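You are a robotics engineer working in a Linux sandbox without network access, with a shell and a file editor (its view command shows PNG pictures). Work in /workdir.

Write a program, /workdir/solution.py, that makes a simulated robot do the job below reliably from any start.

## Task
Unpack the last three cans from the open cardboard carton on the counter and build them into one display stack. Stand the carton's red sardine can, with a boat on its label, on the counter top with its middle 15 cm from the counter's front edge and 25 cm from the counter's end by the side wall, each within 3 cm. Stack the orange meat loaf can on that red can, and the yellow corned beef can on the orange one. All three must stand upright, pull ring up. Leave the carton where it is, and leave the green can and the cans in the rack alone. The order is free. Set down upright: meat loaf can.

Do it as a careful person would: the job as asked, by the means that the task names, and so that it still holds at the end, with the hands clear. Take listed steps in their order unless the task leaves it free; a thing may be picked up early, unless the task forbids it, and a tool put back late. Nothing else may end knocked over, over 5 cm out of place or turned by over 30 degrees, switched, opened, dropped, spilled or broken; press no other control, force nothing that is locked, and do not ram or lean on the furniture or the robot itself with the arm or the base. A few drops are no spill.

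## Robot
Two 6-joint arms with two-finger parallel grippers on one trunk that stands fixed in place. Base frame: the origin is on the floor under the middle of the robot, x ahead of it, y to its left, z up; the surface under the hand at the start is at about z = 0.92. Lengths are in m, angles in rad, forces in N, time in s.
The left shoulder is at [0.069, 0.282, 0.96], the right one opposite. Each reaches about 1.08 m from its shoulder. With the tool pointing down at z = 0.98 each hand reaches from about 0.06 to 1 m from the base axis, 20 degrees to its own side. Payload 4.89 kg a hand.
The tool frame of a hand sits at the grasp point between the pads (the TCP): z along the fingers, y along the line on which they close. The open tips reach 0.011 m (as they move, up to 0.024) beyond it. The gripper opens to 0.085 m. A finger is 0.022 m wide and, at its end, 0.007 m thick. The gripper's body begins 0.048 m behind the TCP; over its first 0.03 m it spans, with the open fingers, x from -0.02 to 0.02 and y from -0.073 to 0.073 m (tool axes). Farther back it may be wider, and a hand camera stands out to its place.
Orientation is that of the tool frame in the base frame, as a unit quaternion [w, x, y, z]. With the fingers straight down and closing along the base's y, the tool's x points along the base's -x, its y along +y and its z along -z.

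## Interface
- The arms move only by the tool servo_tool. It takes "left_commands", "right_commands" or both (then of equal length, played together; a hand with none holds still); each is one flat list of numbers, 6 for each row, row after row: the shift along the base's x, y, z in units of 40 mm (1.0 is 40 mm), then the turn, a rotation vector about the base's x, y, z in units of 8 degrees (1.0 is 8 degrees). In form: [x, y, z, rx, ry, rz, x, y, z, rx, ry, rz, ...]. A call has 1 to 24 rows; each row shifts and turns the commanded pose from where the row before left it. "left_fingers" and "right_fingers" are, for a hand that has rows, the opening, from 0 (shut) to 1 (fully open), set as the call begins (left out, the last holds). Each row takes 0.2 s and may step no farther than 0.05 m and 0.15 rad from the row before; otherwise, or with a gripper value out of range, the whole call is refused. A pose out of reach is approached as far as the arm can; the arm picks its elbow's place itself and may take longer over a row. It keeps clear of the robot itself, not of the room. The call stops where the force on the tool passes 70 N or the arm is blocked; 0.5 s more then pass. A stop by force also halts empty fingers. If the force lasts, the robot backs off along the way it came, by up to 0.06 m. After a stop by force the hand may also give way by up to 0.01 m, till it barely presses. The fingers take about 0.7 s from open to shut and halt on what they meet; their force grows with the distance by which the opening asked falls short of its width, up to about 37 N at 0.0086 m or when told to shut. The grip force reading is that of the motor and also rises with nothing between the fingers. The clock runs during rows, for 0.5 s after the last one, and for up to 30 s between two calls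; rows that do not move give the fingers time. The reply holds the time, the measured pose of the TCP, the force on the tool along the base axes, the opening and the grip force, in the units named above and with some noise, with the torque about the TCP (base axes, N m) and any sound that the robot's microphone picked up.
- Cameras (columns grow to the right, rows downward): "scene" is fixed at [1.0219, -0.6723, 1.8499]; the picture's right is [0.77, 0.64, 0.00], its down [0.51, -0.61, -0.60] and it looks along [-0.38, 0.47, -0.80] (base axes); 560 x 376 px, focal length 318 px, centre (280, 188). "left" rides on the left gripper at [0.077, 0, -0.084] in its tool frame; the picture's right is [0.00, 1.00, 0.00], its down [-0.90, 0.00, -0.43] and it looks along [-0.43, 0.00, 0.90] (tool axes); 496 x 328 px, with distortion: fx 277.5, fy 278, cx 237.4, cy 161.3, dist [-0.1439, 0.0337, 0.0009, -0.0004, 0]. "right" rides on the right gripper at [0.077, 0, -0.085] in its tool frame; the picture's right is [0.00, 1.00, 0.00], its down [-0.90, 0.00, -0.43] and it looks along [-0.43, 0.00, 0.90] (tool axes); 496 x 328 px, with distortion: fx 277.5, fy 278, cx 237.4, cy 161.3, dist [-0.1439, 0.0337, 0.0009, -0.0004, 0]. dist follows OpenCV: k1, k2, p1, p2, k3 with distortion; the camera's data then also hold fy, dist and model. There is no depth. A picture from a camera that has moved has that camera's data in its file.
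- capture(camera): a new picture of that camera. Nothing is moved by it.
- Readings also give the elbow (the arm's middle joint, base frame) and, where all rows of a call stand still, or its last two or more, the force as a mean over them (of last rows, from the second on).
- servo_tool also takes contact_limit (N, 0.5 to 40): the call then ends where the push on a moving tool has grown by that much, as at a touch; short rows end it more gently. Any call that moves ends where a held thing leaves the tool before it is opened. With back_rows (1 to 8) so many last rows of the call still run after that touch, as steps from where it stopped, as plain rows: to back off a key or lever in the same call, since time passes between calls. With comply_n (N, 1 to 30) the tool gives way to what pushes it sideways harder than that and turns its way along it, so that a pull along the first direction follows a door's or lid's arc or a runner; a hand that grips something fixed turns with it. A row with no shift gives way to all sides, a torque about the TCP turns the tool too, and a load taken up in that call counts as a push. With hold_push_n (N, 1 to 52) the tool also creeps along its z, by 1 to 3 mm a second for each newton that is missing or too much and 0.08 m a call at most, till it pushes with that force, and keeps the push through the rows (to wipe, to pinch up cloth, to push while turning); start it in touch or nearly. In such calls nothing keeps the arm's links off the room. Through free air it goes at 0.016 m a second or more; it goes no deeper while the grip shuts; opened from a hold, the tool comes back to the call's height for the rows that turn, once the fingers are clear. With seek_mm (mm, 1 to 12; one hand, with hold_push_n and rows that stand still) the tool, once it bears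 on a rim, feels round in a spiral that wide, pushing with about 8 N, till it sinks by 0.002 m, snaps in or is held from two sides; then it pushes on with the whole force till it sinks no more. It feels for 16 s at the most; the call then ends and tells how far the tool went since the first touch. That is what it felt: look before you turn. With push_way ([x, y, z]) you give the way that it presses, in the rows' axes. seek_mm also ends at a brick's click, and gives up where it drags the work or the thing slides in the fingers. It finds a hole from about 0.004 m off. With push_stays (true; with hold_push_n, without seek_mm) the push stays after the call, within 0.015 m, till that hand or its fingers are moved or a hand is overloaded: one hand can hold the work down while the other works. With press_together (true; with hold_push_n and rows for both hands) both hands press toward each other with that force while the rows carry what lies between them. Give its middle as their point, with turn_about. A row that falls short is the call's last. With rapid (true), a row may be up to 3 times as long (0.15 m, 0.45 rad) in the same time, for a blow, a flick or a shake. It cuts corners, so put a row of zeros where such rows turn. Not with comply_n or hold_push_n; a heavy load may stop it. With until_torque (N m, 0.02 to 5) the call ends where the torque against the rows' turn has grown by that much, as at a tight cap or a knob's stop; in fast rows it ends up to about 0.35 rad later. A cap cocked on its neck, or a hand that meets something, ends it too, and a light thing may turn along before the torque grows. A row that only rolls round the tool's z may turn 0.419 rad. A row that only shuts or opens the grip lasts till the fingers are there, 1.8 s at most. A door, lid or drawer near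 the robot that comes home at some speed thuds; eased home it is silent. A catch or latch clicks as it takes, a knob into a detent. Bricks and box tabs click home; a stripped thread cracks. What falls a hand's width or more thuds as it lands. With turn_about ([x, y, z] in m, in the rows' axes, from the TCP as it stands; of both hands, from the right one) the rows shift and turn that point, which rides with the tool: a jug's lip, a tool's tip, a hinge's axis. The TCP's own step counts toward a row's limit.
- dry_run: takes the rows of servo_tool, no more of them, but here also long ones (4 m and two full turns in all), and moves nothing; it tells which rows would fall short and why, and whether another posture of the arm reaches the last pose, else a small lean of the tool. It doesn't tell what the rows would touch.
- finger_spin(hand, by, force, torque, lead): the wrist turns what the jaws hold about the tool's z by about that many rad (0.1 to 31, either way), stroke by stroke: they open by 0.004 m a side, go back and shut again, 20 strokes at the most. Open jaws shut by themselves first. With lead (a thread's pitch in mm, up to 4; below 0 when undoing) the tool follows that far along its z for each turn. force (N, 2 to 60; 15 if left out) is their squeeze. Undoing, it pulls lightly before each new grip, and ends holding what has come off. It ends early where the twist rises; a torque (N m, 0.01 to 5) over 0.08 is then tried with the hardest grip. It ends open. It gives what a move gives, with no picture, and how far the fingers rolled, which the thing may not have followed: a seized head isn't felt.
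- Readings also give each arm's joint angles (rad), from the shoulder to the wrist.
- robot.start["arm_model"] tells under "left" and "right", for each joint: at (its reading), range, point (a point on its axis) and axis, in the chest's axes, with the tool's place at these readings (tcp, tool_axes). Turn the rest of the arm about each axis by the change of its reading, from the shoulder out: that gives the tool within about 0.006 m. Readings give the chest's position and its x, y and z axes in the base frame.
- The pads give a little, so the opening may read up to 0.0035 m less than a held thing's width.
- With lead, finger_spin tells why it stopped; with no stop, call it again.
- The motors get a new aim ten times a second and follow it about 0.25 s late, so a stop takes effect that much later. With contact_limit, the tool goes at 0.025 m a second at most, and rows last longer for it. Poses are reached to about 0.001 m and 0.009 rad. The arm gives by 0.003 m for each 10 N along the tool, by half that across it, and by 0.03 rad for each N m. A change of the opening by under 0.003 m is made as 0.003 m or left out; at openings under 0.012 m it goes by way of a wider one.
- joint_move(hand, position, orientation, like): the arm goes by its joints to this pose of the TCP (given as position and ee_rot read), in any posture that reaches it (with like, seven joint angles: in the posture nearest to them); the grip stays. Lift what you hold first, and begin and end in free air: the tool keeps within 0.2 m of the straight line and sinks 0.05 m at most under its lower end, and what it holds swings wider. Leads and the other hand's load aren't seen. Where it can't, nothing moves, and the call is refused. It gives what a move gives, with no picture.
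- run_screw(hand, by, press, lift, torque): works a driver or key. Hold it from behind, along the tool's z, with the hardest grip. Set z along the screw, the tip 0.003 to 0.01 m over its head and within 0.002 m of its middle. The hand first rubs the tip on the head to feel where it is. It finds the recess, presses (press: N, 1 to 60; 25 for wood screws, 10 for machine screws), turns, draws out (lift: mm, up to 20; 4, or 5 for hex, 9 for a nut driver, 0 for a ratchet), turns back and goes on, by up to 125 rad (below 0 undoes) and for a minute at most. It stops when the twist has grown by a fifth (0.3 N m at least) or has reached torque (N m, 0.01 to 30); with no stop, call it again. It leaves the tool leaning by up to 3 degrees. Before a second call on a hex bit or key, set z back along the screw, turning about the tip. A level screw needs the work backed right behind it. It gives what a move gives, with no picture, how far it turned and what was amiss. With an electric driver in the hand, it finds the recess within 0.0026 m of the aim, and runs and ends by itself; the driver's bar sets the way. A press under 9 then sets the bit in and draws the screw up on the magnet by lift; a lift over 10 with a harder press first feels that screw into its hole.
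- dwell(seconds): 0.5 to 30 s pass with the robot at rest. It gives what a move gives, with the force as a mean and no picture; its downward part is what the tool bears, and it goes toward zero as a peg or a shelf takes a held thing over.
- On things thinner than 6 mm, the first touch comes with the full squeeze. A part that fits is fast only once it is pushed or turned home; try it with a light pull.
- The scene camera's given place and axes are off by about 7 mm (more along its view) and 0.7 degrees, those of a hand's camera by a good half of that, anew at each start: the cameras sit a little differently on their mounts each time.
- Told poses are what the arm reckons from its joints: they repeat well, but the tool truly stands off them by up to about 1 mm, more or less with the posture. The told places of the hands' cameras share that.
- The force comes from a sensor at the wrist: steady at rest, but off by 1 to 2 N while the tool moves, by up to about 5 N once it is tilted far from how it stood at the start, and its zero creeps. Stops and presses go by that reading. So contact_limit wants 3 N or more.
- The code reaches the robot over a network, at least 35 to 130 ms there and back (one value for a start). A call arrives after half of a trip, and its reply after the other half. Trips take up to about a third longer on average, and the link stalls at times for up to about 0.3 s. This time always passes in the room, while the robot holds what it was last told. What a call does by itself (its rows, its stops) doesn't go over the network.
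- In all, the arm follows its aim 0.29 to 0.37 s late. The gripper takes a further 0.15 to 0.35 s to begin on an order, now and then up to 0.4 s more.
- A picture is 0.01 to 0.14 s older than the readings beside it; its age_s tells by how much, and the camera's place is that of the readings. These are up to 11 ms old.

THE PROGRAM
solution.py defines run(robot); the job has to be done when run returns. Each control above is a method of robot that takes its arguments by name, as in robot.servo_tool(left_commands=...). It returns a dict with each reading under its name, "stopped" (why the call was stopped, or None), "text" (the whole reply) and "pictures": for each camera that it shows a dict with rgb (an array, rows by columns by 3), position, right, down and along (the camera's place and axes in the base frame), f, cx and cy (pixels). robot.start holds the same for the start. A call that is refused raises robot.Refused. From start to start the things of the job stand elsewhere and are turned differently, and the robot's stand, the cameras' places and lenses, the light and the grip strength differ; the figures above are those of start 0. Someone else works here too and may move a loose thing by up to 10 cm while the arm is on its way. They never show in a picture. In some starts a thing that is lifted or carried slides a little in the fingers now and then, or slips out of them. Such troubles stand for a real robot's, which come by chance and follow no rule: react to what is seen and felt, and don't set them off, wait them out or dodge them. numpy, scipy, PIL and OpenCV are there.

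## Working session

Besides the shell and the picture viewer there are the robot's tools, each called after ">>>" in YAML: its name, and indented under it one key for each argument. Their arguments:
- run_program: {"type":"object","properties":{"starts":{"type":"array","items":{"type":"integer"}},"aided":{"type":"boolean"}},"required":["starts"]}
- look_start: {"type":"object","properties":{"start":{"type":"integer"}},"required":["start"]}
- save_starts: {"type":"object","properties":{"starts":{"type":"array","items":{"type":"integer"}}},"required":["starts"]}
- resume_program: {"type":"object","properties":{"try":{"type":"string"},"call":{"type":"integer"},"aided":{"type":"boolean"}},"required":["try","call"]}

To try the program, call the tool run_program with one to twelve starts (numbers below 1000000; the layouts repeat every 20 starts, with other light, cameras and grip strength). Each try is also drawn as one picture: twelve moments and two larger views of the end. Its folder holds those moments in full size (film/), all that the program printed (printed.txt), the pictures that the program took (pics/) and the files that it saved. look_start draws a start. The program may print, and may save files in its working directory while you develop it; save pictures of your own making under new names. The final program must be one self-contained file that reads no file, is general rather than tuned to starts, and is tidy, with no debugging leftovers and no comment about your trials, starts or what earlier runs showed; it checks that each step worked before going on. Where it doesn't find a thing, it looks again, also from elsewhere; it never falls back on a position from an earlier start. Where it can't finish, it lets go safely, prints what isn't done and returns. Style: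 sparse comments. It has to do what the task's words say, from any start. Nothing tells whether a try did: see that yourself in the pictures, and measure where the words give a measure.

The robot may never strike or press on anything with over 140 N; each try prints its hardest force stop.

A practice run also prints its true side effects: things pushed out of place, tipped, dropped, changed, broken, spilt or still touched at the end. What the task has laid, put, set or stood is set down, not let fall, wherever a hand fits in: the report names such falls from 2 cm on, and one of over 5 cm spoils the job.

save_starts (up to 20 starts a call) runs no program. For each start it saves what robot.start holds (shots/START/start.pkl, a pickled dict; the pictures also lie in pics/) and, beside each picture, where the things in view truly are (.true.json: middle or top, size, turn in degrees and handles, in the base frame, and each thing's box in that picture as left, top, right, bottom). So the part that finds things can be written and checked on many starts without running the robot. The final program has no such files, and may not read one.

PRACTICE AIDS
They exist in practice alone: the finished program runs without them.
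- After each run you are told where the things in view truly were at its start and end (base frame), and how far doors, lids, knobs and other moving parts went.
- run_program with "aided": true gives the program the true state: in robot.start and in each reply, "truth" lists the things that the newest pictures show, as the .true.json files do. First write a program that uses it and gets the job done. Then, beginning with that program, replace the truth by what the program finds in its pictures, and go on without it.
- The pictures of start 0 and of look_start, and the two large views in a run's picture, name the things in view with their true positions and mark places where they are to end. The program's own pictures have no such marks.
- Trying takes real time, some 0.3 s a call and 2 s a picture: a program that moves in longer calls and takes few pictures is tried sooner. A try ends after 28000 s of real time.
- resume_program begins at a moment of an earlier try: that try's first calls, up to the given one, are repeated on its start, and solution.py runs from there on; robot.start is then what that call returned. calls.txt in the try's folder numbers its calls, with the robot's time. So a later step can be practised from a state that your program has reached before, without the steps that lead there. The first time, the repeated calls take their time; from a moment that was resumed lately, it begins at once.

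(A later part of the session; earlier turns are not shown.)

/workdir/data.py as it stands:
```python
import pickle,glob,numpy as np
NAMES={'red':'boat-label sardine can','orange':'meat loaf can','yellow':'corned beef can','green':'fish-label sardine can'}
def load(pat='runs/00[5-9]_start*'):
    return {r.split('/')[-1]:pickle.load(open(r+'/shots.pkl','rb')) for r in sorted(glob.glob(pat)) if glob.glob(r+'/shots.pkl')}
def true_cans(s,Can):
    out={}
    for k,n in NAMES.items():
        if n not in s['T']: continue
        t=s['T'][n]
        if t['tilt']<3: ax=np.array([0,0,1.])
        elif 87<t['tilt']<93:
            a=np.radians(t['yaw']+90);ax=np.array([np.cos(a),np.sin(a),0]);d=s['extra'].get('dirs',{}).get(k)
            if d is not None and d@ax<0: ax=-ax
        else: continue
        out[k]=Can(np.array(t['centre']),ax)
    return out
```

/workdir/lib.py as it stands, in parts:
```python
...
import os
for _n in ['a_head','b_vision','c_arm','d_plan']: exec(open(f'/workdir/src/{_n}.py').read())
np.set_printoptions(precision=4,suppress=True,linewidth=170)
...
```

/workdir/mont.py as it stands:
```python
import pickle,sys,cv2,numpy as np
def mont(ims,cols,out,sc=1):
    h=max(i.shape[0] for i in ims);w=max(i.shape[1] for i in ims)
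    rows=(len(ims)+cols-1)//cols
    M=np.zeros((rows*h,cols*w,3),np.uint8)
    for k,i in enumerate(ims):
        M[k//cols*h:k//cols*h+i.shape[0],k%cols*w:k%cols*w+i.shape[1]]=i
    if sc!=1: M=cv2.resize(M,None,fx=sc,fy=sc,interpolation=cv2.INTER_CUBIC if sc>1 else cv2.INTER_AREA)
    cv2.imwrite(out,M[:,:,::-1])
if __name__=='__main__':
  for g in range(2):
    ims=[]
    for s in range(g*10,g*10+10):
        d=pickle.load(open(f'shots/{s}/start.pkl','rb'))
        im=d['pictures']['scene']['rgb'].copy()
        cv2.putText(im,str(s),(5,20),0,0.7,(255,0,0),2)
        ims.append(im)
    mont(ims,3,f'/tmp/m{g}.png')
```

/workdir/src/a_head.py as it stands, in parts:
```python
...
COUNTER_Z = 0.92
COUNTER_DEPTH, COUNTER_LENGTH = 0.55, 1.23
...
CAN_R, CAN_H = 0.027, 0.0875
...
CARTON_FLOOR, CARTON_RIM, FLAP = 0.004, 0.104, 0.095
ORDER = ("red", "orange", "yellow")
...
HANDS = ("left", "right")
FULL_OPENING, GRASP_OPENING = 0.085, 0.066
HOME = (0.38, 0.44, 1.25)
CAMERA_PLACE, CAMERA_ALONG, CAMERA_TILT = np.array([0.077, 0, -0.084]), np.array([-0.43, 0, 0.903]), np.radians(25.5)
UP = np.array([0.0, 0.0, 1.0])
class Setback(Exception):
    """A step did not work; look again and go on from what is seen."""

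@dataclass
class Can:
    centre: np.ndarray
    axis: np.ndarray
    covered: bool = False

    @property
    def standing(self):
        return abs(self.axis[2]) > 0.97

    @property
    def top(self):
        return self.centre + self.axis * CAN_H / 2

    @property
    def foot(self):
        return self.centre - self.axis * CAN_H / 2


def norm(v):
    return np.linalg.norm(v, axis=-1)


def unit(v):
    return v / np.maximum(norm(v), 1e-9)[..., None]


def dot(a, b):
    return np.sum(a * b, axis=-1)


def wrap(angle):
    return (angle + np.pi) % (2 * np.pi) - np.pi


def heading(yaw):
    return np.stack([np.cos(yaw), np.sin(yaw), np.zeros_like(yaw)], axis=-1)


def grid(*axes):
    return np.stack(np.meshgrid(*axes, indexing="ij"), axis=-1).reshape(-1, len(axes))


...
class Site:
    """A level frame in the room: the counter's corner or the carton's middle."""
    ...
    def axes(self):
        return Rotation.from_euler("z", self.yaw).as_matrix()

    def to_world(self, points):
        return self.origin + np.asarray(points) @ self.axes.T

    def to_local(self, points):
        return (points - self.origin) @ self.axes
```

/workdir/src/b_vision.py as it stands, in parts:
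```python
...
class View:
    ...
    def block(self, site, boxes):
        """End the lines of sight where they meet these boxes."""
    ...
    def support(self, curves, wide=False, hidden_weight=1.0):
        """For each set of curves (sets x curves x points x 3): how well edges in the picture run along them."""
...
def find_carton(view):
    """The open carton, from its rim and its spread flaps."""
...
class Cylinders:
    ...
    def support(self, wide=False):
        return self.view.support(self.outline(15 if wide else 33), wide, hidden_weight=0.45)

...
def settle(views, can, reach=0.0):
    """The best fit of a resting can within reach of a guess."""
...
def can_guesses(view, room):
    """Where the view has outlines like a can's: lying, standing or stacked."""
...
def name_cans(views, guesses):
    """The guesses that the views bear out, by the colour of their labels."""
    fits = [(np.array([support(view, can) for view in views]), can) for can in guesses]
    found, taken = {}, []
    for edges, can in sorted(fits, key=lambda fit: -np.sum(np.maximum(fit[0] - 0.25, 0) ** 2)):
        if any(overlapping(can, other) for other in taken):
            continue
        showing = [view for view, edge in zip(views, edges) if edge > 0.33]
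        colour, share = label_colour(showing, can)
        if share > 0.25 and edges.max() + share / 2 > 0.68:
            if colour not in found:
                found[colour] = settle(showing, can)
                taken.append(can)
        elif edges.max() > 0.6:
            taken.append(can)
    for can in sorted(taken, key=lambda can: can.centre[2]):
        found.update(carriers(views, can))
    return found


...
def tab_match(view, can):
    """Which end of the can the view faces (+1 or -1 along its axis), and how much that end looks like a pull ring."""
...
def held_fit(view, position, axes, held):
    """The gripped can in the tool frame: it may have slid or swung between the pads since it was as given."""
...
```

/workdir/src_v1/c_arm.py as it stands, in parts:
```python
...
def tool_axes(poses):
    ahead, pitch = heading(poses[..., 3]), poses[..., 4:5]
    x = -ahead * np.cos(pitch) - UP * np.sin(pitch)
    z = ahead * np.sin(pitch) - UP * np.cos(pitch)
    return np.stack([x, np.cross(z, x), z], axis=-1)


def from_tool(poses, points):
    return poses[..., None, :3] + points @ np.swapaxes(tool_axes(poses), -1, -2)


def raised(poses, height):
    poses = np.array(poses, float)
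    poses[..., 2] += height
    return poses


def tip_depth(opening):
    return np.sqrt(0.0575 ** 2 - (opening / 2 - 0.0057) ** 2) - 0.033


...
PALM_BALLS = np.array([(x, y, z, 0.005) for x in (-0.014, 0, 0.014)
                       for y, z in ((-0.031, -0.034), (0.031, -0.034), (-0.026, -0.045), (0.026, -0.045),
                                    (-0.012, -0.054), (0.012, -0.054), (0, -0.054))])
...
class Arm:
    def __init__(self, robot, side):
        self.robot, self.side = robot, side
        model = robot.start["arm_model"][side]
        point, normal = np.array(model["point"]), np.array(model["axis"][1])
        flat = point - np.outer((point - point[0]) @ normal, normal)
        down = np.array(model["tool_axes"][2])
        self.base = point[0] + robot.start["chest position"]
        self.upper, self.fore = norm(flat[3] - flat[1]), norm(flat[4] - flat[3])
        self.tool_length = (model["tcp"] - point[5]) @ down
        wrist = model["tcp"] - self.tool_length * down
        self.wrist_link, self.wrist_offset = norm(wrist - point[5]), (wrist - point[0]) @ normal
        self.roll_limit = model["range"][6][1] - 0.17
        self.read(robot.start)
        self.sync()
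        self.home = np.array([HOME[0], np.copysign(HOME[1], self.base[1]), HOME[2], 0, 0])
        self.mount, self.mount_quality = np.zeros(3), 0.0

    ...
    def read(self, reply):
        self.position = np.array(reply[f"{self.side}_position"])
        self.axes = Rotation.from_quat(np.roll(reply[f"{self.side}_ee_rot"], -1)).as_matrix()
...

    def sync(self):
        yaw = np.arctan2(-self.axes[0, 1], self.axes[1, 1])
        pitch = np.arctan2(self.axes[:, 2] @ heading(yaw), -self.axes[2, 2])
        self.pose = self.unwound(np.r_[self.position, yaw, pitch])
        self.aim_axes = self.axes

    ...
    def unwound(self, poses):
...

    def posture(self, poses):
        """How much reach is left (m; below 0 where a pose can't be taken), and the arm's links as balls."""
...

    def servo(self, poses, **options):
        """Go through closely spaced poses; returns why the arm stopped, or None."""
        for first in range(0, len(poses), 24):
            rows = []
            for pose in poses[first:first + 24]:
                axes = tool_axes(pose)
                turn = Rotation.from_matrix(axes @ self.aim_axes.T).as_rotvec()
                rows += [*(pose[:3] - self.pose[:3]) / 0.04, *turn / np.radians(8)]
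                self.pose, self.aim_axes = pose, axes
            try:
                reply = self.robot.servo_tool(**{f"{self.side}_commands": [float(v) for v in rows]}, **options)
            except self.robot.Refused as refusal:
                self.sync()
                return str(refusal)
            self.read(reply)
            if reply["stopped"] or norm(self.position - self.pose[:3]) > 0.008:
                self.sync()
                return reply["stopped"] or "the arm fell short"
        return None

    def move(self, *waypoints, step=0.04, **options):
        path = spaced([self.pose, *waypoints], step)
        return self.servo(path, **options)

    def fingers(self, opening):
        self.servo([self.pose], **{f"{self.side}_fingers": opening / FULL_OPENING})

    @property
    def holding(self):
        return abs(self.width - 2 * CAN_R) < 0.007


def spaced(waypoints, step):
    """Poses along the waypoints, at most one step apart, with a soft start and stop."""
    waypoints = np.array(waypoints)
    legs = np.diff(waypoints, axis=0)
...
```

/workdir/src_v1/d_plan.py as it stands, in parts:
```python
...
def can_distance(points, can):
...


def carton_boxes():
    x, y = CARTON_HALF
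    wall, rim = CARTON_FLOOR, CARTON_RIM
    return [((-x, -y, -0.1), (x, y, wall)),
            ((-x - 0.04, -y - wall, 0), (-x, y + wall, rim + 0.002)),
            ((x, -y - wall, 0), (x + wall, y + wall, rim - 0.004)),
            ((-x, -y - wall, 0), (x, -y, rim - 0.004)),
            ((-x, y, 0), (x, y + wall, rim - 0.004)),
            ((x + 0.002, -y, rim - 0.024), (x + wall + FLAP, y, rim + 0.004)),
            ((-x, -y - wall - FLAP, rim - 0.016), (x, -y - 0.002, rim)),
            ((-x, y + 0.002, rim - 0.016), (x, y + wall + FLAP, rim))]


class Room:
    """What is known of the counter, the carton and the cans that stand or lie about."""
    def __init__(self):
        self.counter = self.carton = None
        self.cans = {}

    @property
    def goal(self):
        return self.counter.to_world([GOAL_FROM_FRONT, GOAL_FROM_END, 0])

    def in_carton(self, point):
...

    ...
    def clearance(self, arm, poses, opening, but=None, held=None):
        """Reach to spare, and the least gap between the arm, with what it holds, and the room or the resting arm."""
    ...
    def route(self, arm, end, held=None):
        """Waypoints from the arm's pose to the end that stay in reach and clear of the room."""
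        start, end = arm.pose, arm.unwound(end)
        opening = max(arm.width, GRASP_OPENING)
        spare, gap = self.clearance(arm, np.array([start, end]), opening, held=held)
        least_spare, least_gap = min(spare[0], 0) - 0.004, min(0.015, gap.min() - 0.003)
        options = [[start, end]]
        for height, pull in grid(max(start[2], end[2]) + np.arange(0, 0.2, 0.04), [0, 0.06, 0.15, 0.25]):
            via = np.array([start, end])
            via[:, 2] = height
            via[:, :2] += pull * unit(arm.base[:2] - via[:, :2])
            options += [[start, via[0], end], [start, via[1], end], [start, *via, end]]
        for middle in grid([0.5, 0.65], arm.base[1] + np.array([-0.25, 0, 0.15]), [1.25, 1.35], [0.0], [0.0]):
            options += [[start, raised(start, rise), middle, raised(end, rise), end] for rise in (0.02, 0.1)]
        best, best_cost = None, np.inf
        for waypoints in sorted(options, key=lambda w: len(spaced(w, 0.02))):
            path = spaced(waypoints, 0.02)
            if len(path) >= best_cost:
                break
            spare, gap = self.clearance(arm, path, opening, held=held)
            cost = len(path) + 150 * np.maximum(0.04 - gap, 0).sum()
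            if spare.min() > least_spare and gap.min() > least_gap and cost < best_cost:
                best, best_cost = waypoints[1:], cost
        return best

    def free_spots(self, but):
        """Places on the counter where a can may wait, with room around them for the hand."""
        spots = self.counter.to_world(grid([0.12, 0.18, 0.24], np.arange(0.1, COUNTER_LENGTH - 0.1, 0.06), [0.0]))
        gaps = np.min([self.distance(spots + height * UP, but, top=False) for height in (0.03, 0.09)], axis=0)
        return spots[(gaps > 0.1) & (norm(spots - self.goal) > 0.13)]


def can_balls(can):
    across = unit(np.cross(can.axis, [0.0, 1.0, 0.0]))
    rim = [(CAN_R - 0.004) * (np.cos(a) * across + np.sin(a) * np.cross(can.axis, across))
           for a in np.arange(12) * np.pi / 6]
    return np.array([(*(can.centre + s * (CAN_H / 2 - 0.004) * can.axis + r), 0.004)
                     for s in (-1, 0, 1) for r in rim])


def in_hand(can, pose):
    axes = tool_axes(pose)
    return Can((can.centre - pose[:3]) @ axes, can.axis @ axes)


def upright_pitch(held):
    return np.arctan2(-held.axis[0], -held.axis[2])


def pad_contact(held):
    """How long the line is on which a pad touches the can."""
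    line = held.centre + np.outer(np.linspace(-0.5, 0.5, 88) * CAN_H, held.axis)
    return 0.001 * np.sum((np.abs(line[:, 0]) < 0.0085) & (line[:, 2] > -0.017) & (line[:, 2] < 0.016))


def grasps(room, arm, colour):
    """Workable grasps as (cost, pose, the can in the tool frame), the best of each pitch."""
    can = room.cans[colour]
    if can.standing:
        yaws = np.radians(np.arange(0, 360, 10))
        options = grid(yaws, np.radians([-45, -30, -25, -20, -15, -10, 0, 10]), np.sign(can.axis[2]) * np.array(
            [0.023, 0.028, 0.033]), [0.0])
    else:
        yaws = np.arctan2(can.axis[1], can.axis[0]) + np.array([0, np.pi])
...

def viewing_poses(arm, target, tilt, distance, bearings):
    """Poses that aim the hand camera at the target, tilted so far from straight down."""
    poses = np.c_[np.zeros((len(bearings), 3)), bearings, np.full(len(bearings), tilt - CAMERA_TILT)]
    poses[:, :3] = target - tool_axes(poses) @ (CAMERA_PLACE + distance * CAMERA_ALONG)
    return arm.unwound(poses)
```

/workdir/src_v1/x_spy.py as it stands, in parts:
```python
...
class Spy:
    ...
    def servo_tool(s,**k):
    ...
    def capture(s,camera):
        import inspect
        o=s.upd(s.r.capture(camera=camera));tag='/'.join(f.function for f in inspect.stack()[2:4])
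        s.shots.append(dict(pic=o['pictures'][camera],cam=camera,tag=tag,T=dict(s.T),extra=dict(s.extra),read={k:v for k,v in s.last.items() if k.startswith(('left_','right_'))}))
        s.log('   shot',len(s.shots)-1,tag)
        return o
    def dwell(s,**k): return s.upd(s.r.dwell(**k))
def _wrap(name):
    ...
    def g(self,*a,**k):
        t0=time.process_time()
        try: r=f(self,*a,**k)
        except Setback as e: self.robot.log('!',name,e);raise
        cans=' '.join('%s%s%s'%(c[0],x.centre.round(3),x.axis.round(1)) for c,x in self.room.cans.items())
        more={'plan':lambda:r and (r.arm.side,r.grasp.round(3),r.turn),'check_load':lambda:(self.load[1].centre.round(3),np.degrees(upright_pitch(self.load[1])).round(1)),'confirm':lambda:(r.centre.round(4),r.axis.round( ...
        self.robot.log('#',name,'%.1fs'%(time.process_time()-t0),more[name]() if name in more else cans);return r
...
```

```bash
cd /workdir && cat > ed.py <<'EOF'
def sub(path,old,new):
    path='/workdir/src/'+path+'.py';s=open(path).read();assert s.count(old)==1,(path,s.count(old),old);open(path,'w').write(s.replace(old,new))
def cut(path,first,last,new):
    """replace from `first` up to (not including) `last`"""
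    path='/workdir/src/'+path+'.py';s=open(path).read();assert s.count(first)==1,(path,s.count(first),first);i=s.index(first);j=s.index(last,i+1) if last else len(s);open(path,'w').write(s[:i]+new+s[j:])
EOF
python3 - <<'EOF'
import sys;sys.path.insert(0,'/workdir')
from ed import *
sub('b_vision','if share > 0.25 and','if share > 0.15 and')
sub('c_arm','''        self.read(robot.start)
        self.sync()
''','''        self.pose = np.zeros(5)
        self.read(robot.start)
        self.sync()
''')
sub('c_arm','''        self.pose = self.unwound(np.r_[self.position, yaw, pitch])
''','''        self.pose = np.r_[self.position, self.pose[3] + wrap(yaw - self.pose[3]), pitch]
''')
cut('c_arm','    def servo(self','    def fingers(self','''    def servo(self, poses, **options):
        """Go through closely spaced poses; returns why the arm stopped, or None."""
        for first in range(0, len(poses), 24):
            rows = []
            for pose in poses[first:first + 24]:
                turn = Rotation.from_matrix(tool_axes(pose) @ self.aim_axes.T).as_rotvec()
                turn *= 0.145 / max(norm(turn), 0.145)
                rows += [*(pose[:3] - self.pose[:3]) / 0.04, *turn / np.radians(8)]
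                self.pose, self.aim_axes = pose, Rotation.from_rotvec(turn).as_matrix() @ self.aim_axes
            try:
                reply = self.robot.servo_tool(**{f"{self.side}_commands": [float(v) for v in rows]}, **options)
            except self.robot.Refused as refusal:
                self.sync()
                return str(refusal)
            self.read(reply)
            if reply["stopped"]:
                self.sync()
                return reply["stopped"].split(";")[0]
        return None

    def move(self, *waypoints, step=0.04, **options):
        """Go through the waypoints and come to rest at the last; returns why the arm didn't get there, or None."""
        for _ in range(2):
            path = spaced([self.pose, *waypoints], step)
            stop = self.servo([*path, path[-1], path[-1]], **options)
            miss = norm(self.position - self.pose[:3])
            if stop or miss < 0.004:
                return stop
            self.sync()
            waypoints = waypoints[-1:]
            if miss > 0.03:
                break
        return "the arm fell short"

''')
sub('d_plan','''            ((-x, -y - wall - FLAP, rim - 0.016), (x, -y - 0.002, rim)),
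            ((-x, y + 0.002, rim - 0.016), (x, y + wall + FLAP, rim))]''','''            ((-x, -y - wall - FLAP, rim - 0.022), (x, -y - 0.002, rim)),
            ((-x, y + 0.002, rim - 0.022), (x, y + wall + FLAP, rim))]''')
sub('d_plan','''        self.cans = {}

''','''        self.cans = {}
        self.failed_grasps = []

''')
sub('d_plan','''        options = [[start, end]]
        for height''','''        options = [[start, end]]
        for share in (0.2, 0.35, 0.5, 0.65, 0.8):
            via = start + share * (end - start)
            options += [[start, raised(via, max(start[2], end[2]) - via[2]), end]]
        for height''')
sub('d_plan','''            cost = len(path) + 150 * np.maximum(0.04 - gap, 0).sum()
''','''            cost = len(path) + 150 * np.maximum(0.035 - gap, 0).sum()
            if held:
                cost += 100 * np.maximum(0.13 - self.counter.to_local(path[:, :3])[:, 0], 0).sum()
''')
cut('d_plan','    def free_spots','def in_hand','''    def free_spots(self, but):
        """Places on the counter where a can may wait, with room around them for the hand."""
        spots = self.counter.to_world(grid(np.arange(0.13, 0.28, 0.02), np.arange(0.13, COUNTER_LENGTH - 0.1, 0.02), [0.0]))
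        gaps = np.min([self.distance(spots + height * UP, but, top=False) for height in (0.03, 0.09)], axis=0)
        return spots[(gaps > 0.075) & (norm(spots - self.goal) > 0.1)]

    def ways_out(self, colour):
        """Shifts, the shortest first, from where the can rises without catching on anything."""
        can = self.cans[colour]
        balls = can_balls(can)
        options = np.vstack([(0, 0), grid([0.02, 0.04, 0.07, 0.1], np.radians(np.arange(0, 360, 30)))])
        shifts = options[:, :1] * heading(options[:, 1]) + 0.005 * UP
        steps = np.linspace(0, 1, 7)[:, None, None]
        way = np.concatenate([shifts * (1 - steps * [1, 1, 0]), shifts + steps * lift_height(self, can) * UP])
        gaps = (self.distance(way[:, :, None] + balls[:, :3], colour, top=False) - balls[:, 3]).min(axis=(0, 2))
        at_first = (self.distance(shifts[0] + balls[:, :3], colour, top=False) - balls[:, 3]).min()
        return shifts[gaps > min(at_first, 0.007) - 0.002]


def can_balls(can):
    across = unit(np.cross(can.axis, [0.3, 0.5, 0.8]))
    rim = [(CAN_R - 0.004) * (np.cos(a) * across + np.sin(a) * np.cross(can.axis, across))
           for a in np.arange(12) * np.pi / 6]
    return np.array([(*(can.centre + s * (CAN_H / 2 - 0.004) * can.axis + r), 0.004)
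                     for s in (-1, -0.5, 0, 0.5, 1) for r in rim])


''')
cut('d_plan','def grasps(room','def viewing_poses','''@dataclass
class Grasp:
    cost: float
    pose: np.ndarray
    entry: np.ndarray
    way_out: list
    held: Can


def grasp_poses(arm, can):
    """Poses in reach at which the pads lie well on the can and the palm stays off it."""
    if can.standing:
        options = grid(np.radians(np.arange(0, 360, 10)), np.radians([-45, -30, -25, -20, -15, -10, 0, 10]),
                       np.sign(can.axis[2]) * np.array([0.023, 0.028, 0.033]), [0.0])
    else:
        options = grid(np.arctan2(can.axis[1], can.axis[0]) + np.array([0, np.pi]), np.radians(np.arange(-75, 50, 5)),
                       np.arange(-0.04, 0.041, 0.005), [0, 0.005, 0.01])
    poses = np.c_[can.centre + options[:, 2:3] * can.axis, options[:, :2]]
    poses[:, :3] -= options[:, 3:4] * tool_axes(poses)[..., 2]
    poses = arm.unwound(poses)
    palm = (can_distance(from_tool(poses, PALM_BALLS[:, :3]), can) - PALM_BALLS[:, 3]).min(axis=-1)
    poses = poses[(arm.posture(poses)[0] > 0.005) & (palm > 0.002)]
    return poses[[pad_contact(in_hand(can, pose)) >= 0.015 for pose in poses]]


def best_way(room, arm, colour, poses, ways):
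    """For each pose: the cheapest of the ways (two shifts, one after the other, and a cost) and what it costs."""
    costs, chosen = np.full(len(poses), np.inf), np.zeros((len(poses), 2, 3))
    for first, second, extra in ways:
        index = np.flatnonzero(costs > extra + 0.6)
        shifts = np.stack([np.broadcast_to(shift, (len(poses), 3))[index] for shift in (first, second)], axis=1)
        shares = np.array([(0.2, 0), (0.45, 0), (0.7, 0), (1, 0), (1, 0.15), (1, 0.3), (1, 0.6), (1, 1)])
        spare, gap = room.clearance(arm, shifted(poses[index, None], shares @ shifts), GRASP_OPENING, colour)
        spare, gap = spare.min(axis=-1), gap.min(axis=-1)
        cost = extra + 150 * np.maximum(0.008 - gap, 0) + 10 * np.maximum(0.04 - spare, 0)
        better = (spare > 0) & (gap > 0.0005) & (cost < costs[index])
        costs[index[better]], chosen[index[better]] = cost[better], shifts[better]
    return costs, chosen


def grasps(room, arm, colour):
    """Workable grasps of the can: the best for each way it then sits in the hand and each side it is taken from."""
    can = room.cans[colour]
    poses = grasp_poses(arm, can)
    gap = np.min([room.clearance(arm, poses, opening, colour)[1] for opening in (GRASP_OPENING, 2 * CAN_R)], axis=0)
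    poses, gap = poses[gap > 0.0005], gap[gap > 0.0005]
    back = -tool_axes(poses)[..., 2]
    steep = np.abs(poses[:, 4:]) < np.radians(46)
    entry_costs, entries = best_way(room, arm, colour, poses, [
        (0.07 * np.where(steep, UP, back), 0.01 * UP, 0), (0.07 * back, 0.05 * UP, 0.3), (0.11 * back, 0.05 * UP, 0.6)])
    exit_costs, exits = best_way(room, arm, colour, poses, [
        (shift, lift_height(room, can) * UP, 10 * norm(shift)) for shift in room.ways_out(colour)[:8]])
    costs = (entry_costs + exit_costs + 150 * np.maximum(0.008 - gap, 0) + 0.5 * np.abs(poses[:, 4])
             + 0.05 * np.abs(poses[:, 3] - arm.pose[3]))
    for failed in room.failed_grasps:
        costs += 2 * (norm((poses - failed) / [0.03, 0.03, 0.03, 0.4, 0.3]) < 1)
    best = {}
    for i in np.flatnonzero(np.isfinite(costs)):
        pose, held = poses[i], in_hand(can, poses[i])
        cost = costs[i] + 60 * max(0.034 - pad_contact(held), 0) + 15 * abs(held.centre @ np.cross(held.axis, [0, 1, 0]))
        key = round(np.degrees(upright_pitch(held))), round(pose[3])
        if key not in best or cost < best[key].cost:
            way_out = list(shifted(pose, np.cumsum(exits[i], axis=0)))
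            best[key] = Grasp(cost, pose, shifted(pose, entries[i, 0]), way_out, held)
    return sorted(best.values(), key=lambda grasp: grasp.cost)


def lift_height(room, can):
    if room.in_carton(can.centre):
        return COUNTER_Z + CARTON_RIM + 0.03 + CAN_H / 2 - can.centre[2]
    return 0.06


def set_downs(room, arm, start, held, centres, pitch, but=None):
    """The best pose, with its cost, to go to from the start so as to put the held can's middle at one of the centres."""
    options = grid(np.arange(len(centres)), np.radians(np.arange(0, 360, 10)))
    centres = centres[options[:, 0].astype(int)]
    poses = np.c_[centres, options[:, 1], np.full(len(options), pitch)]
    poses[:, :3] -= tool_axes(poses) @ held.centre
    poses = arm.unwound(poses)
    spare = np.minimum(arm.posture(poses)[0], arm.posture(raised(poses, HOVER))[0])
    poses, spare, centres = poses[spare > 0], spare[spare > 0], centres[spare > 0]
    if not len(poses):
        return None
    gap = np.min([room.clearance(arm, raised(poses, rise), GRASP_OPENING + 0.01, but)[1] for rise in (0, HOVER)], axis=0)
    on_the_way = arm.posture(start + np.linspace(0, 1, 9)[:, None, None] * (raised(poses, HOVER) - start))[0].min(axis=0)
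    distance = norm((centres - start[:3])[:, :2])
    cost = (60 * np.maximum(0.025 - gap, 0) + 25 * np.maximum(0.06 - spare, 0) + 20 * np.maximum(-on_the_way, 0)
            + 0.3 * np.abs(poses[:, 3] - start[3]) + 10 * (distance - distance.min()))
    cost[gap < 0.004] = np.inf
    best = np.argmin(cost)
    return (cost[best], poses[best]) if np.isfinite(cost[best]) else None


''')
cut('c_arm','def raised(','def tip_depth','''def shifted(poses, shifts):
    return poses + np.concatenate([shifts, np.zeros_like(shifts[..., :2])], axis=-1)


def raised(poses, heights):
    return shifted(poses, np.multiply.outer(heights, UP))


''')
sub('a_head','HOME = (','HOVER = 0.04\nHOME = (')
EOF
cat > src/e_job.py <<'EOF'


# The job

@dataclass
class Transfer:
    arm: Arm
    grasp: Grasp
    spots: np.ndarray
    turn: float


class Job:
    def __init__(self, robot):
        self.robot = robot
        self.room = Room()
        self.arms = [Arm(robot, side) for side in HANDS]
        self.arm = self.arms[0]
        self.load = None
        self.approach = None
        self.trouble = None
        self.set_upright = set()
        self.setbacks = self.stalls = 0
        self.chance = np.random.default_rng(0)

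    # Moving and looking

    def travel(self, arm, pose):
        held = self.load[1] if self.load else None
        waypoints = self.room.route(arm, pose, held)
        if waypoints is None:
            raise Setback("no clear way for the arm")
        self.arm = arm
        expect_free(arm.move(*waypoints, step=0.03 if held else 0.04))

    def rest(self, but=None):
        for arm in sorted(self.arms, key=lambda arm: arm is not self.arm):
            if arm is not but and norm(arm.pose - arm.home) > 0.03:
                self.travel(arm, arm.home)

    def go(self, arm, pose):
        self.rest(but=arm)
        self.travel(arm, pose)

    def view(self):
        view = self.arm.view()
        view.block(self.room.carton, carton_boxes()[1:])
        return view

    def aim_at(self, target, tilt, distance, bearing=0.0, leeway=180):
        """Point a hand camera at the target from about this bearing; False where neither hand gets there."""
        turns = np.radians(sorted(range(-leeway, leeway + 1, 15), key=abs))
        for arm in sorted(self.arms, key=lambda arm: arm is not self.arm):
            poses = viewing_poses(arm, target, np.radians(tilt), distance, bearing + turns)
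            spare, gap = self.room.clearance(arm, poses, FULL_OPENING)
            for pose in poses[(spare > 0.01) & (gap > 0.025)][:3]:
                if self.room.route(arm, pose) is not None:
                    self.go(arm, pose)
                    return True
        return False

    def find_site(self, name, arm, first_view, finder, least, places):
        site, quality = finder(first_view)
        for place in places:
            if quality >= least:
                break
            self.go(arm, np.array([*(place + self.jitter()), 0, 0]))
            site, quality = finder(arm.view())
        if quality < least:
            raise Setback(f"the {name} was not found")
        return site

    def find_sites(self):
        left, right = self.arms
        pictures = self.robot.start["pictures"] if not self.setbacks else {}
        views = [arm.view(pictures.get(arm.side)) for arm in self.arms]
        self.room.counter = self.find_site("counter's corner", right, views[1], find_counter, 1.4,
                                           [right.home[:3], (0.45, -0.33, 1.3), (0.5, -0.2, 1.3), (0.38, -0.25, 1.3)])
        self.room.carton = self.find_site("carton", left, views[0], find_carton, 0.52,
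                                          [(0.55, 0.2, 1.3), (0.65, 0.1, 1.3), (0.6, 0.4, 1.3), (0.5, 0.0, 1.3)])

    def jitter(self):
        """A level shift, so that a repeated look is taken from somewhere else."""
        return self.chance.uniform(-0.04, 0.04, 3) * [1, 1, 0] * (self.stalls > 1)

    def stack_viewpoints(self):
        bearings = self.room.counter.yaw - np.array([np.pi / 2, 0])
        return [(self.room.goal + 1.5 * CAN_H * UP, 40, 0.34, bearing) for bearing in bearings]

    def viewpoints(self):
        """Where to look for the cans, the likeliest places first: (target, tilt, distance, bearing)."""
        room, side = self.room, self.room.counter.yaw + np.pi / 2
        points = [(room.carton.to_world([-0.01, y, 0]), 5, 0.4, 0.0) for y in (0.09, -0.09)]
        if self.trouble is not None and not room.in_carton(self.trouble):
            points += [(np.r_[self.trouble[:2], COUNTER_Z], 5, 0.4, 0.0)]
        points += self.stack_viewpoints()
        points += [(room.counter.to_world([x, y, 0]), 5, 0.42, 0.0) for y in (0.4, 0.12, 0.95) for x in (0.12, 0.36)]
        points += [(room.carton.to_world([0, -sign * 0.16, 0.03]), 60, 0.3, sign * side) for sign in (1, -1)]
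        points += [(room.carton.to_world([x, 0, 0]), 5, 0.36, 0.0) for x in (-0.14, 0.1)]
        return points

    def survey(self, viewpoints):
        """Look around until all three cans are found, and further the more has gone wrong."""
        room, views, guesses, found, carton_quality = self.room, [], [], {}, 0.58
        for target, *direction in viewpoints:
            if not self.aim_at(target + self.jitter(), *direction):
                continue
            view = self.arm.view()
            carton, quality = find_carton(view)
            if quality > carton_quality:
                room.carton, carton_quality = carton, quality
            view.block(room.carton, carton_boxes()[1:])
            views.append(view)
            guesses += can_guesses(view, room)
            found = name_cans(views, guesses)
            room.cans.update(found)
            if all(colour in found for colour in ORDER) and len(views) > max(self.stalls, 1):
                break
        room.cans = {colour: can for colour, can in room.cans.items() if colour in found or colour not in ORDER}

    @staticmethod
    def read_ends(views, can):
        """Point the can's axis at its pull ring, as far as the views show its ends."""
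        matches = {1: [], -1: []}
        for view in views:
            end, match = tab_match(view, can)
            if match is not None and support(view, can) > 0.42:
                matches[end].append(match)
        if max(matches[-1], default=0.47) > max(matches[1], default=0.47):
            can.axis = -can.axis

    def confirm(self, view, can, reach):
        """The can as the view shows it near where it should be."""
        seen = settle([view], Can(can.centre, can.axis), reach)
        if support(view, seen) < 0.42:
            raise Setback("a can is not where it should be")
        if seen.standing:
            self.read_ends([view], seen)
        return seen

    # What to do next

    def covered(self, colour):
        can = self.room.cans[colour]
        return [other for other, above in self.room.cans.items()
                if norm(above.centre - can.centre - CAN_H * UP) < 1.3 * CAN_R]

    def built(self):
        """How many cans of the stack are in place, and where the next one is to stand."""
        spot, slack = self.room.goal, 0.02
        for level, colour in enumerate(ORDER):
            can = self.room.cans.get(colour)
            if can is None or colour not in self.set_upright or not can.standing or norm(can.foot - spot) > slack:
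                return level, spot
            spot, slack = can.top, 0.011
        return len(ORDER), spot

    def plan(self, colour, spots, turns=(0.0,), pitches=(-1.4, 0.9)):
        """The cheapest way to put a can on one of the spots: upright, or turned over by one of the turns."""
        best, best_cost = None, np.inf
        for arm in self.arms:
            for grasp in grasps(self.room, arm, colour):
                cost = grasp.cost + 0.3 * (arm is not self.arm)
                for turn in turns:
                    pitch = wrap(upright_pitch(grasp.held) + turn)
                    if cost < best_cost and pitches[0] <= pitch <= pitches[1]:
                        down = set_downs(self.room, arm, grasp.way_out[-1], grasp.held, spots + rest_height(turn), pitch, colour)
                        if down and cost + down[0] < best_cost:
                            best, best_cost = Transfer(arm, grasp, spots, turn), cost + down[0]
        return best

    def spare_spots(self, near, but):
        """A few free spots close by, and some more that lie apart from those."""
        spots, chosen = self.room.free_spots(but), []
        for spot in spots[np.argsort(norm(spots - near))]:
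            if len(chosen) < 10 and all(norm(spot - other) > 0.03 for other in chosen):
                chosen.append(spot)
        return np.array(chosen)

    def plan_aside(self, colour):
        spots = self.spare_spots(self.room.cans[colour].centre, colour)
        return self.plan(colour, spots) or self.plan(colour, spots, (np.pi / 2, -np.pi / 2))

    def find_ring(self, colour):
        can = self.room.cans[colour]
        bearing = np.arctan2(can.axis[1], can.axis[0])
        views = [self.view() for end, towards in ((can.foot, bearing), (can.top, bearing + np.pi))
                 if self.aim_at(end, 40, 0.24, towards, leeway=30)]
        if views:
            self.room.cans[colour] = can = self.confirm(max(views, key=lambda view: support(view, can)), can, 0.012)
            self.read_ends(views, can)

    def advance(self):
        """Make one move towards the finished stack."""
        level, spot = self.built()
        colour = ORDER[level]
        if colour not in self.room.cans:
            raise Setback(f"the {colour} can was not found")
        in_the_way = [other for other in ORDER[level + 1:] if other in self.room.cans
                      and norm((self.room.cans[other].centre - spot)[:2]) < 0.085]
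        wanted, colour = colour, (in_the_way + [colour])[0]
        for _ in ORDER:
            colour = (self.covered(colour) + [colour])[0]
        if not self.room.cans[colour].standing:
            self.find_ring(colour)
        transfer = None
        if colour == wanted:
            transfer = self.plan(colour, spot[None], pitches=np.radians([-31, 11] if level else [-80, 50]))
        transfer = transfer or self.plan_aside(colour)
        if transfer is None:
            raise Setback(f"no way to take hold of the {colour} can")
        if self.pick(colour, transfer.arm, transfer.grasp):
            self.place(transfer.spots, transfer.turn)

    # Handling

    def pick(self, colour, arm, grasp):
        """Take the can and lift it; False where a close look shows that it needs another grasp."""
        room = self.room
        planned = room.cans[colour]
        self.trouble = planned.centre
        room.failed_grasps.append(grasp.pose)
        self.go(arm, grasp.entry)
        room.cans[colour] = can = self.confirm(self.view(), planned, 0.016)
        shift = can.centre - planned.centre
        if norm(shift) > 0.012:
            raise Setback(f"the {colour} can has moved")
        if can.axis @ planned.axis < 0.995 or norm(shift) > 0.005:
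            room.failed_grasps.pop()
            return False
        self.approach = shifted(grasp.entry, shift)
        arm.fingers(GRASP_OPENING)
        expect_free(arm.move(self.approach, shifted(grasp.pose, shift), step=0.005, contact_limit=8))
        arm.fingers(0)
        if not arm.holding:
            raise Setback(f"the fingers missed the {colour} can")
        self.load, self.approach, self.stalls = (colour, grasp.held), None, 0
        self.set_upright.discard(colour)
        room.failed_grasps.pop()
        del room.cans[colour]
        expect_free(arm.move(*[shifted(pose, shift) for pose in grasp.way_out], step=0.03))
        self.check_load()
        return True

    def check_load(self):
        """Follow the can where it has slid in the fingers; returns the view taken for that."""
        arm, (colour, held) = self.arm, self.load
        view = arm.view()
        if not arm.holding:
            raise Setback(f"the {colour} can slipped out")
        seen = held_fit(view, arm.position, arm.axes, held)
        up = arm.axes[2]
        slide = (seen.centre - held.centre) @ up
        if norm(seen.foot - held.foot - slide * up) < 0.008:
            seen = Can(held.centre + min(slide, 0) * up, held.axis)
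        self.load = (colour, seen)
        return view

    def place(self, spots, turn):
        arm, room, (colour, held) = self.arm, self.room, self.load
        base = next((other for other, can in room.cans.items() if norm(can.top - spots[0]) < 0.01), None)
        down = set_downs(room, arm, arm.pose, held, spots + rest_height(turn), wrap(upright_pitch(held) + turn))
        if down is None:
            raise Setback("no room to set the can down")
        pose = down[1]
        self.trouble = spot = spots[np.argmin(norm(spots - from_tool(pose, held.centre)[0]))]
        self.travel(arm, shifted(pose, HOVER * UP + (0.055 * heading(pose[3]) if base else 0)))
        view = self.check_load()
        held = self.load[1]
        if base:
            room.cans[base] = self.confirm(view, room.cans[base], 0.016)
            level, spot = self.built()
            if ORDER[level] != colour or pad_contact(held) < 0.012:
                raise Setback("the stack or the grip is not as it should be")
        pose[4] = wrap(upright_pitch(held) + turn)
        pose[:3] = spot + rest_height(turn) - tool_axes(pose) @ held.centre
        expect_free(arm.move(raised(pose, HOVER), step=0.02))
        self.lower(pose, exact=base is not None)
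        held = self.load[1]
        centre = np.r_[(arm.position + arm.axes @ held.centre)[:2], (spot + rest_height(turn))[2]]
        room.cans[colour] = can = Can(centre, unit(arm.axes @ held.axis * ([1, 1, 0] if turn else [0, 0, 1])))
        self.let_go()
        if not -0.6 < pose[4] < 0.25:
            self.aim_at(can.top if can.standing else can.centre, 15, 0.22, pose[3])
        room.cans[colour] = can = self.confirm(self.view(), can, 0.012)
        if can.axis[2] > 0.97:
            self.set_upright.add(colour)

    def lower(self, pose, exact):
        """Let the can down until what is under it bears it."""
        arm, before = self.arm, self.load[1]
        stop = arm.move(raised(pose, -0.022), step=0.003, contact_limit=4)
        if not arm.holding:
            raise Setback("the can slipped out")
        if stop is None:
            raise Setback("nothing bears the can")
        if arm.position[2] - pose[2] > 0.012:
            self.check_load()
            miss = arm.position + arm.axes @ self.load[1].foot - from_tool(pose, before.foot)[0]
            if abs(miss[2]) > 0.012 or (exact and norm(miss[:2]) > 0.008):
                raise Setback("the can does not sit right")

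    def let_go(self):
        arm = self.arm
        arm.fingers(GRASP_OPENING + 0.008)
        self.load = None
        self.rise(0.07)
        arm.fingers(FULL_OPENING)

    def rise(self, height):
        """Go straight up as far towards this height as the arm reaches and the room lets it."""
        arm = self.arm
        poses = raised(arm.pose, np.arange(0, height + 0.001, 0.005))
        spare, gap = self.room.clearance(arm, poses, arm.width)
        free = np.logical_and.accumulate((spare > min(spare[0], 0) - 0.005) & (gap > min(gap[0], 0) - 0.008))
        expect_free(arm.move(poses[free][-1], step=0.02))

    def recover(self):
        """Get the hand empty, open and clear after a setback."""
        arm = self.arm
        if self.load and arm.holding:
            self.rise(HOVER)
            self.check_load()
            tilt = upright_pitch(self.load[1])
            turn = min((0.0, np.pi / 2, -np.pi / 2, np.pi), key=lambda turn: abs(wrap(tilt + turn)))
            self.place(self.spare_spots(arm.position, None), 0.0 if abs(tilt) < 0.9 else turn)
            return
        if self.load:
            self.load, self.trouble = None, arm.position
        if arm.width < FULL_OPENING - 0.003:
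            arm.fingers(max(arm.width, GRASP_OPENING))
            approach, self.approach = self.approach, None
            if approach is not None:
                expect_free(arm.move(approach, step=0.02))
            self.rise(np.clip(1.12 - arm.pose[2], 0.05, 0.15))
            arm.fingers(FULL_OPENING)
        self.robot.dwell(seconds=1.5)

    def give_up(self):
        """Set down whatever the hand still holds and draw back."""
        arm = self.arm
        try:
            if arm.holding:
                arm.move(raised(arm.pose, COUNTER_Z - arm.pose[2]), step=0.004, contact_limit=4)
                self.let_go()
            self.rest()
        except Setback as setback:
            print(f"Could not draw back: {setback}.")

    def work(self):
        if self.room.carton is None:
            self.find_sites()
        self.survey(self.viewpoints())
        if self.built()[0] < len(ORDER):
            for _ in range(12):
                self.advance()
                if self.built()[0] == len(ORDER):
                    break
            self.survey(self.stack_viewpoints() + self.viewpoints())
        if self.built()[0] < len(ORDER):
            raise Setback("the stack is not as it should be")
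        self.rest()


def rest_height(turn):
    return UP * (CAN_R if abs(np.sin(turn)) > 0.5 else CAN_H / 2)


def expect_free(stop):
    if stop:
        raise Setback(stop.rstrip("."))


def run(robot):
    job = Job(robot)
    while job.setbacks < 30 and job.stalls < 7:
        try:
            if job.setbacks:
                job.recover()
            job.work()
            print("The three cans are stacked.")
            return
        except Setback as setback:
            job.setbacks += 1
            job.stalls += 1
            print(f"Setback: {setback}.")
    job.give_up()
    level = job.built()[0] if job.room.counter else 0
    print("Not done:", ", ".join(f"the {colour} can is not in the stack" for colour in ORDER[level:]) or "the last check")
EOF
cat t_plan.py | head -30
```

```text
import pickle,json,time,sys
src=''.join(open(f'src/{n}.py').read() for n in ['a_head','c_arm','d_plan'])
exec(src)
class R: pass
for s in range(20):
    r=R();r.start=pickle.load(open(f'shots/{s}/start.pkl','rb'))
    th={}
    for c in ['scene','left','right']:
        for t in json.load(open(f'shots/{s}/pics/000_{c}.true.json'))['things']: th[t['name']]=t
    top=th.get('counter top',{'top':[.72,.1]})['top']
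    room=Room();room.counter=Site(np.array([top[0]-.282,top[1]-.618,.92]),0.);room.carton=Site(np.r_[th['sardine carton']['centre'][:2],.92],0.)
    for k,n in zip(ORDER,['boat-label sardine can','meat loaf can','corned beef can']): room.cans[k]=Can(np.array(th[n]['centre']),UP)
    arms=[Arm(r,h) for h in HANDS]
    if s==0: print([{k:v for k,v in vars(a).items() if k in('base','upper','fore','tool_length','wrist_link','wrist_offset','pose')} for a in arms], arms[0].posture(arms[0].pose)[1])
    out=f'{s:2d} ';t0=time.time()
    for i,k in enumerate(ORDER):
        tgt=room.goal+UP*CAN_H*(i+.5)
        for a in arms:
            best=None
            for c,p,h in grasps(room,a,k):
                sd=set_downs(room,a,h,[tgt],upright_pitch(h),k)
                if sd and (best is None or c+sd[0]<best[0]): best=(c+sd[0],p,sd[1],room.clearance(a,p,GRASP_OPENING,k)[1])
            out+=' | '+a.side[0]+(' -' if best is None else f' {best[0]:.1f} z{best[1][2]:.3f} y{np.degrees(best[1][3]):.0f} p{np.degrees(best[1][4]):.0f} g{best[3]*1e3:.0f} >{np.degrees(best[2][3]):.0f}')
        room.cans[k]=Can(tgt,UP)
    if s in (0,1,3,5,7,9,10): print(out,f'{time.time()-t0:.1f}s')
```

```bash
cd /workdir && python3 - <<'EOF'
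import sys;sys.path.insert(0,'/workdir')
from ed import *
cut('e_job','    def confirm(self','    # What to do next','''    def confirm(self, views, can, reach):
        """The can as the views show it near where it should be."""
        seen = settle(views, Can(can.centre, can.axis), reach)
        if max(support(view, seen) for view in views) < 0.42:
            raise Setback("a can is not where it should be")
        if seen.standing:
            self.read_ends(views, seen)
        return seen

''')
sub('e_job','''            self.room.cans[colour] = can = self.confirm(max(views, key=lambda view: support(view, can)), can, 0.012)
            self.read_ends(views, can)
''','''            self.room.cans[colour] = can = self.confirm(views, can, 0.012)
            self.read_ends(views, can)
        self.inspected = colour
''')
sub('e_job','''        if not self.room.cans[colour].standing:
''','''        if not self.room.cans[colour].standing and colour != self.inspected:
''')
sub('e_job','''        self.trouble = None
''','''        self.trouble = None
        self.inspected = None
''')
sub('e_job','''        room.cans = {colour: can for''','''        self.inspected = None
        room.cans = {colour: can for''')
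sub('e_job','''self.confirm(self.view(), planned, 0.016)
        shift = can.centre - planned.centre
        if norm(shift) > 0.012:
            raise Setback(f"the {colour} can has moved")
        if can.axis @ planned.axis < 0.995 or norm(shift) > 0.005:''','''self.confirm([self.view()], planned, 0.016)
        shift = can.centre - planned.centre
        if can.axis @ planned.axis < 0.995 or norm(shift) > 0.006:''')
sub('e_job','''        self.load, self.approach, self.stalls = (colour, grasp.held), None, 0
''','''        self.load, self.stalls = (colour, grasp.held), 0
        self.approach = self.inspected = None
''')
sub('e_job','self.confirm(view, room.cans[base]','self.confirm([view], room.cans[base]')
sub('e_job','self.confirm(self.view(), can, 0.012)','self.confirm([self.view()], can, 0.012)')
sub('x_spy',"r.grasp.round(3),r.turn)","r.grasp.pose.round(3),(r.grasp.entry-r.grasp.pose)[:3].round(2),(r.grasp.way_out[0]-r.grasp.pose)[:2].round(2),round(r.grasp.cost,1),r.turn)")
sub('x_spy',"round(support(a[0],r),2),tab_match(a[0],r)[1])","[(round(support(v,r),2),tab_match(v,r)[1]) for v in a[0]])")
sub('x_spy',"inspect.stack()[2:4])","inspect.stack()[2:5] if f.function not in ('g','view','<listcomp>'))")
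EOF
cat > offl.py <<'EOF'
from lib import *
import json
exec(open('/workdir/src/e_job.py').read())
class R: pass
def scene(s):
    r=R();r.start=pickle.load(open(f'/workdir/shots/{s}/start.pkl','rb'))
    th={}
    for c in ['scene','left','right']:
        for t in json.load(open(f'/workdir/shots/{s}/pics/000_{c}.true.json'))['things']: th[t['name']]=t
    top=th.get('counter top',{'top':[.72,.1]})['top']
    job=Job(r);room=job.room;room.counter=Site(np.array([top[0]-.282,top[1]-.618,.92]),0.);room.carton=Site(np.r_[th['sardine carton']['centre'][:2],.92],0.)
    for k,n in zip(ORDER,['boat-label sardine can','meat loaf can','corned beef can']): room.cans[k]=Can(np.array(th[n]['centre']),UP)
    room.cans['green']=Can(room.counter.to_world([.38,.29,CAN_H/2]),UP)
    return job
EOF
cat > t_plan.py <<'EOF'
from offl import *
for s in map(int,sys.argv[1].split(',')):
    job=scene(s);room=job.room;out=f'{s:2d} x{room.goal[0]:.2f}';t0=time.time()
    for i,k in enumerate(ORDER):
        spot=room.goal+UP*CAN_H*i
        t=job.plan(k,spot[None],pitches=np.radians([-31,11] if i else [-80,50]))
        if t is None: out+=' | none';continue
        g=t.grasp;a=t.arm;job.arm=a;del room.cans[k];a.pose=g.way_out[-1];a.width=.054
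        c,p=set_downs(room,a,a.pose,g.held,spot[None]+UP*CAN_H/2,upright_pitch(g.held))
        w=room.route(a,shifted(p,HOVER*UP+(0.055*heading(p[3]) if i else 0)),g.held)
        if w is not None: path=spaced([a.pose,*w],.03)
        out+=' | %s %.1f+%.1f y%.0f p%.0f >%.0f '%(a.side[0],g.cost,c,*np.degrees([g.pose[3],g.pose[4],p[3]]))+('noroute' if w is None else 'n%d x%.2f'%(len(path),room.counter.to_local(path[:,:3])[:,0].min()))
        a.pose=p;a.width=.085
        room.cans[k]=Can(spot+UP*CAN_H/2,UP)
    print(out,f'{time.time()-t0:.1f}s',flush=True)
EOF
python3 t_plan.py 0,1,2,3,4,5,6,7,8,9 > /tmp/p1.txt & python3 t_plan.py 10,11,12,13,14,15,16,17,18,19 > /tmp/p2.txt; wait; cat /tmp/p1.txt /tmp/p2.txt
```

```text
 0 x0.59 | l 0.4+0.1 y120 p-20 >100 n13 x0.15 | l 0.3+0.1 y60 p-25 >80 n12 x0.16 | r 0.6+0.0 y-120 p-30 >-120 n19 x0.12 4.4s
 1 x0.54 | l 0.4+0.1 y120 p-20 >100 n14 x0.15 | l 0.3+0.0 y60 p-30 >60 n13 x0.18 | l 0.5+0.4 y-120 p-30 >-190 n18 x0.10 4.5s
 2 x0.59 | l 0.4+0.1 y120 p-20 >100 n13 x0.15 | l 0.3+0.1 y60 p-25 >80 n13 x0.16 | r 0.6+0.0 y-120 p-30 >-120 n19 x0.12 4.9s
 3 x0.59 | l 0.4+0.1 y120 p-20 >110 n14 x0.15 | l 0.3+0.0 y-30 p10 >-30 n15 x0.20 | l 0.4+0.3 y-120 p-30 >-180 n18 x0.09 3.9s
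 4 x0.54 | l 0.4+0.1 y120 p-20 >100 n14 x0.15 | l 0.2+0.0 y50 p-15 >50 n13 x0.19 | l 0.4+0.3 y-120 p-25 >-170 n18 x0.10 4.9s
 5 x0.59 | l 0.4+0.1 y120 p-20 >100 n13 x0.15 | r 0.2+0.0 y-0 p10 >0 n14 x0.21 | r 0.4+0.0 y-120 p-25 >-120 n19 x0.12 4.5s
 6 x0.59 | l 0.4+0.1 y120 p-20 >100 n14 x0.15 | l 0.3+0.1 y60 p-25 >80 n13 x0.16 | r 0.7+0.0 y-120 p-30 >-120 n19 x0.12 4.5s
 7 x0.64 | l 0.4+0.1 y120 p-20 >110 n14 x0.15 | l 0.4+0.2 y60 p-30 >100 n13 x0.14 | r 1.2+0.0 y-120 p-30 >-120 n19 x0.12 4.0s
 8 x0.59 | l 0.4+0.1 y120 p-20 >100 n14 x0.15 | l 0.3+0.1 y60 p-25 >80 n13 x0.16 | r 0.7+0.0 y-120 p-30 >-120 n19 x0.12 4.5s
 9 x0.59 | l 0.4+0.1 y120 p-20 >110 n13 x0.15 | l 0.3+0.0 y-30 p10 >-30 n15 x0.20 | l 0.4+0.3 y-120 p-30 >-180 n18 x0.09 4.5s
10 x0.54 | l 0.4+0.1 y120 p-20 >100 n14 x0.15 | r 0.1+0.0 y0 p0 >-0 n15 x0.20 | r 0.5+0.0 y-120 p-20 >-120 n19 x0.12 4.4s
11 x0.54 | l 0.4+0.1 y120 p-20 >100 n14 x0.15 | l 0.3+0.0 y60 p-30 >60 n13 x0.18 | l 0.5+0.4 y-120 p-30 >-190 n18 x0.10 4.6s
12 x0.59 | l 0.4+0.1 y120 p-20 >100 n14 x0.15 | l 0.3+0.1 y60 p-25 >80 n13 x0.16 | r 0.7+0.0 y-120 p-30 >-120 n19 x0.12 4.7s
13 x0.59 | l 0.4+0.1 y120 p-20 >100 n14 x0.15 | r 0.2+0.0 y0 p10 >-0 n15 x0.20 | r 0.4+0.0 y-120 p-25 >-120 n19 x0.12 4.3s
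14 x0.59 | l 0.4+0.1 y120 p-20 >110 n14 x0.15 | l 0.3+0.0 y-30 p10 >-30 n15 x0.20 | l 0.4+0.3 y-120 p-30 >-180 n18 x0.09 4.4s
15 x0.59 | l 0.4+0.1 y120 p-20 >100 n14 x0.15 | l 0.3+0.1 y60 p-25 >80 n13 x0.16 | r 0.7+0.0 y-120 p-30 >-120 n19 x0.12 4.3s
16 x0.59 | l 0.4+0.1 y120 p-20 >100 n14 x0.15 | l 0.3+0.1 y60 p-25 >80 n13 x0.16 | r 0.7+0.0 y-120 p-30 >-120 n19 x0.12 4.5s
17 x0.59 | l 0.4+0.1 y120 p-20 >100 n14 x0.15 | r 0.2+0.0 y0 p10 >0 n15 x0.20 | r 0.4+0.0 y-120 p-25 >-120 n19 x0.12 4.5s
18 x0.59 | l 0.4+0.1 y120 p-20 >110 n14 x0.15 | l 0.3+0.0 y-30 p10 >-30 n15 x0.20 | l 0.4+0.3 y-120 p-30 >-180 n18 x0.09 4.2sTraceback (most recent call last):
  File "/workdir/t_plan.py", line 3, in <module>
    job=scene(s);room=job.room;out=f'{s:2d} x{room.goal[0]:.2f}';t0=time.time()
  File "/workdir/offl.py", line 11, in scene
    job=Job(r);room=job.room;room.counter=Site(np.array([top[0]-.282,top[1]-.618,.92]),0.);room.carton=Site(np.r_[th['sardine carton']['centre'][:2],.92],0.)
                                                                                                                  ~~^^^^^^^^^^^^^^^^^^
KeyError: 'sardine carton'
```

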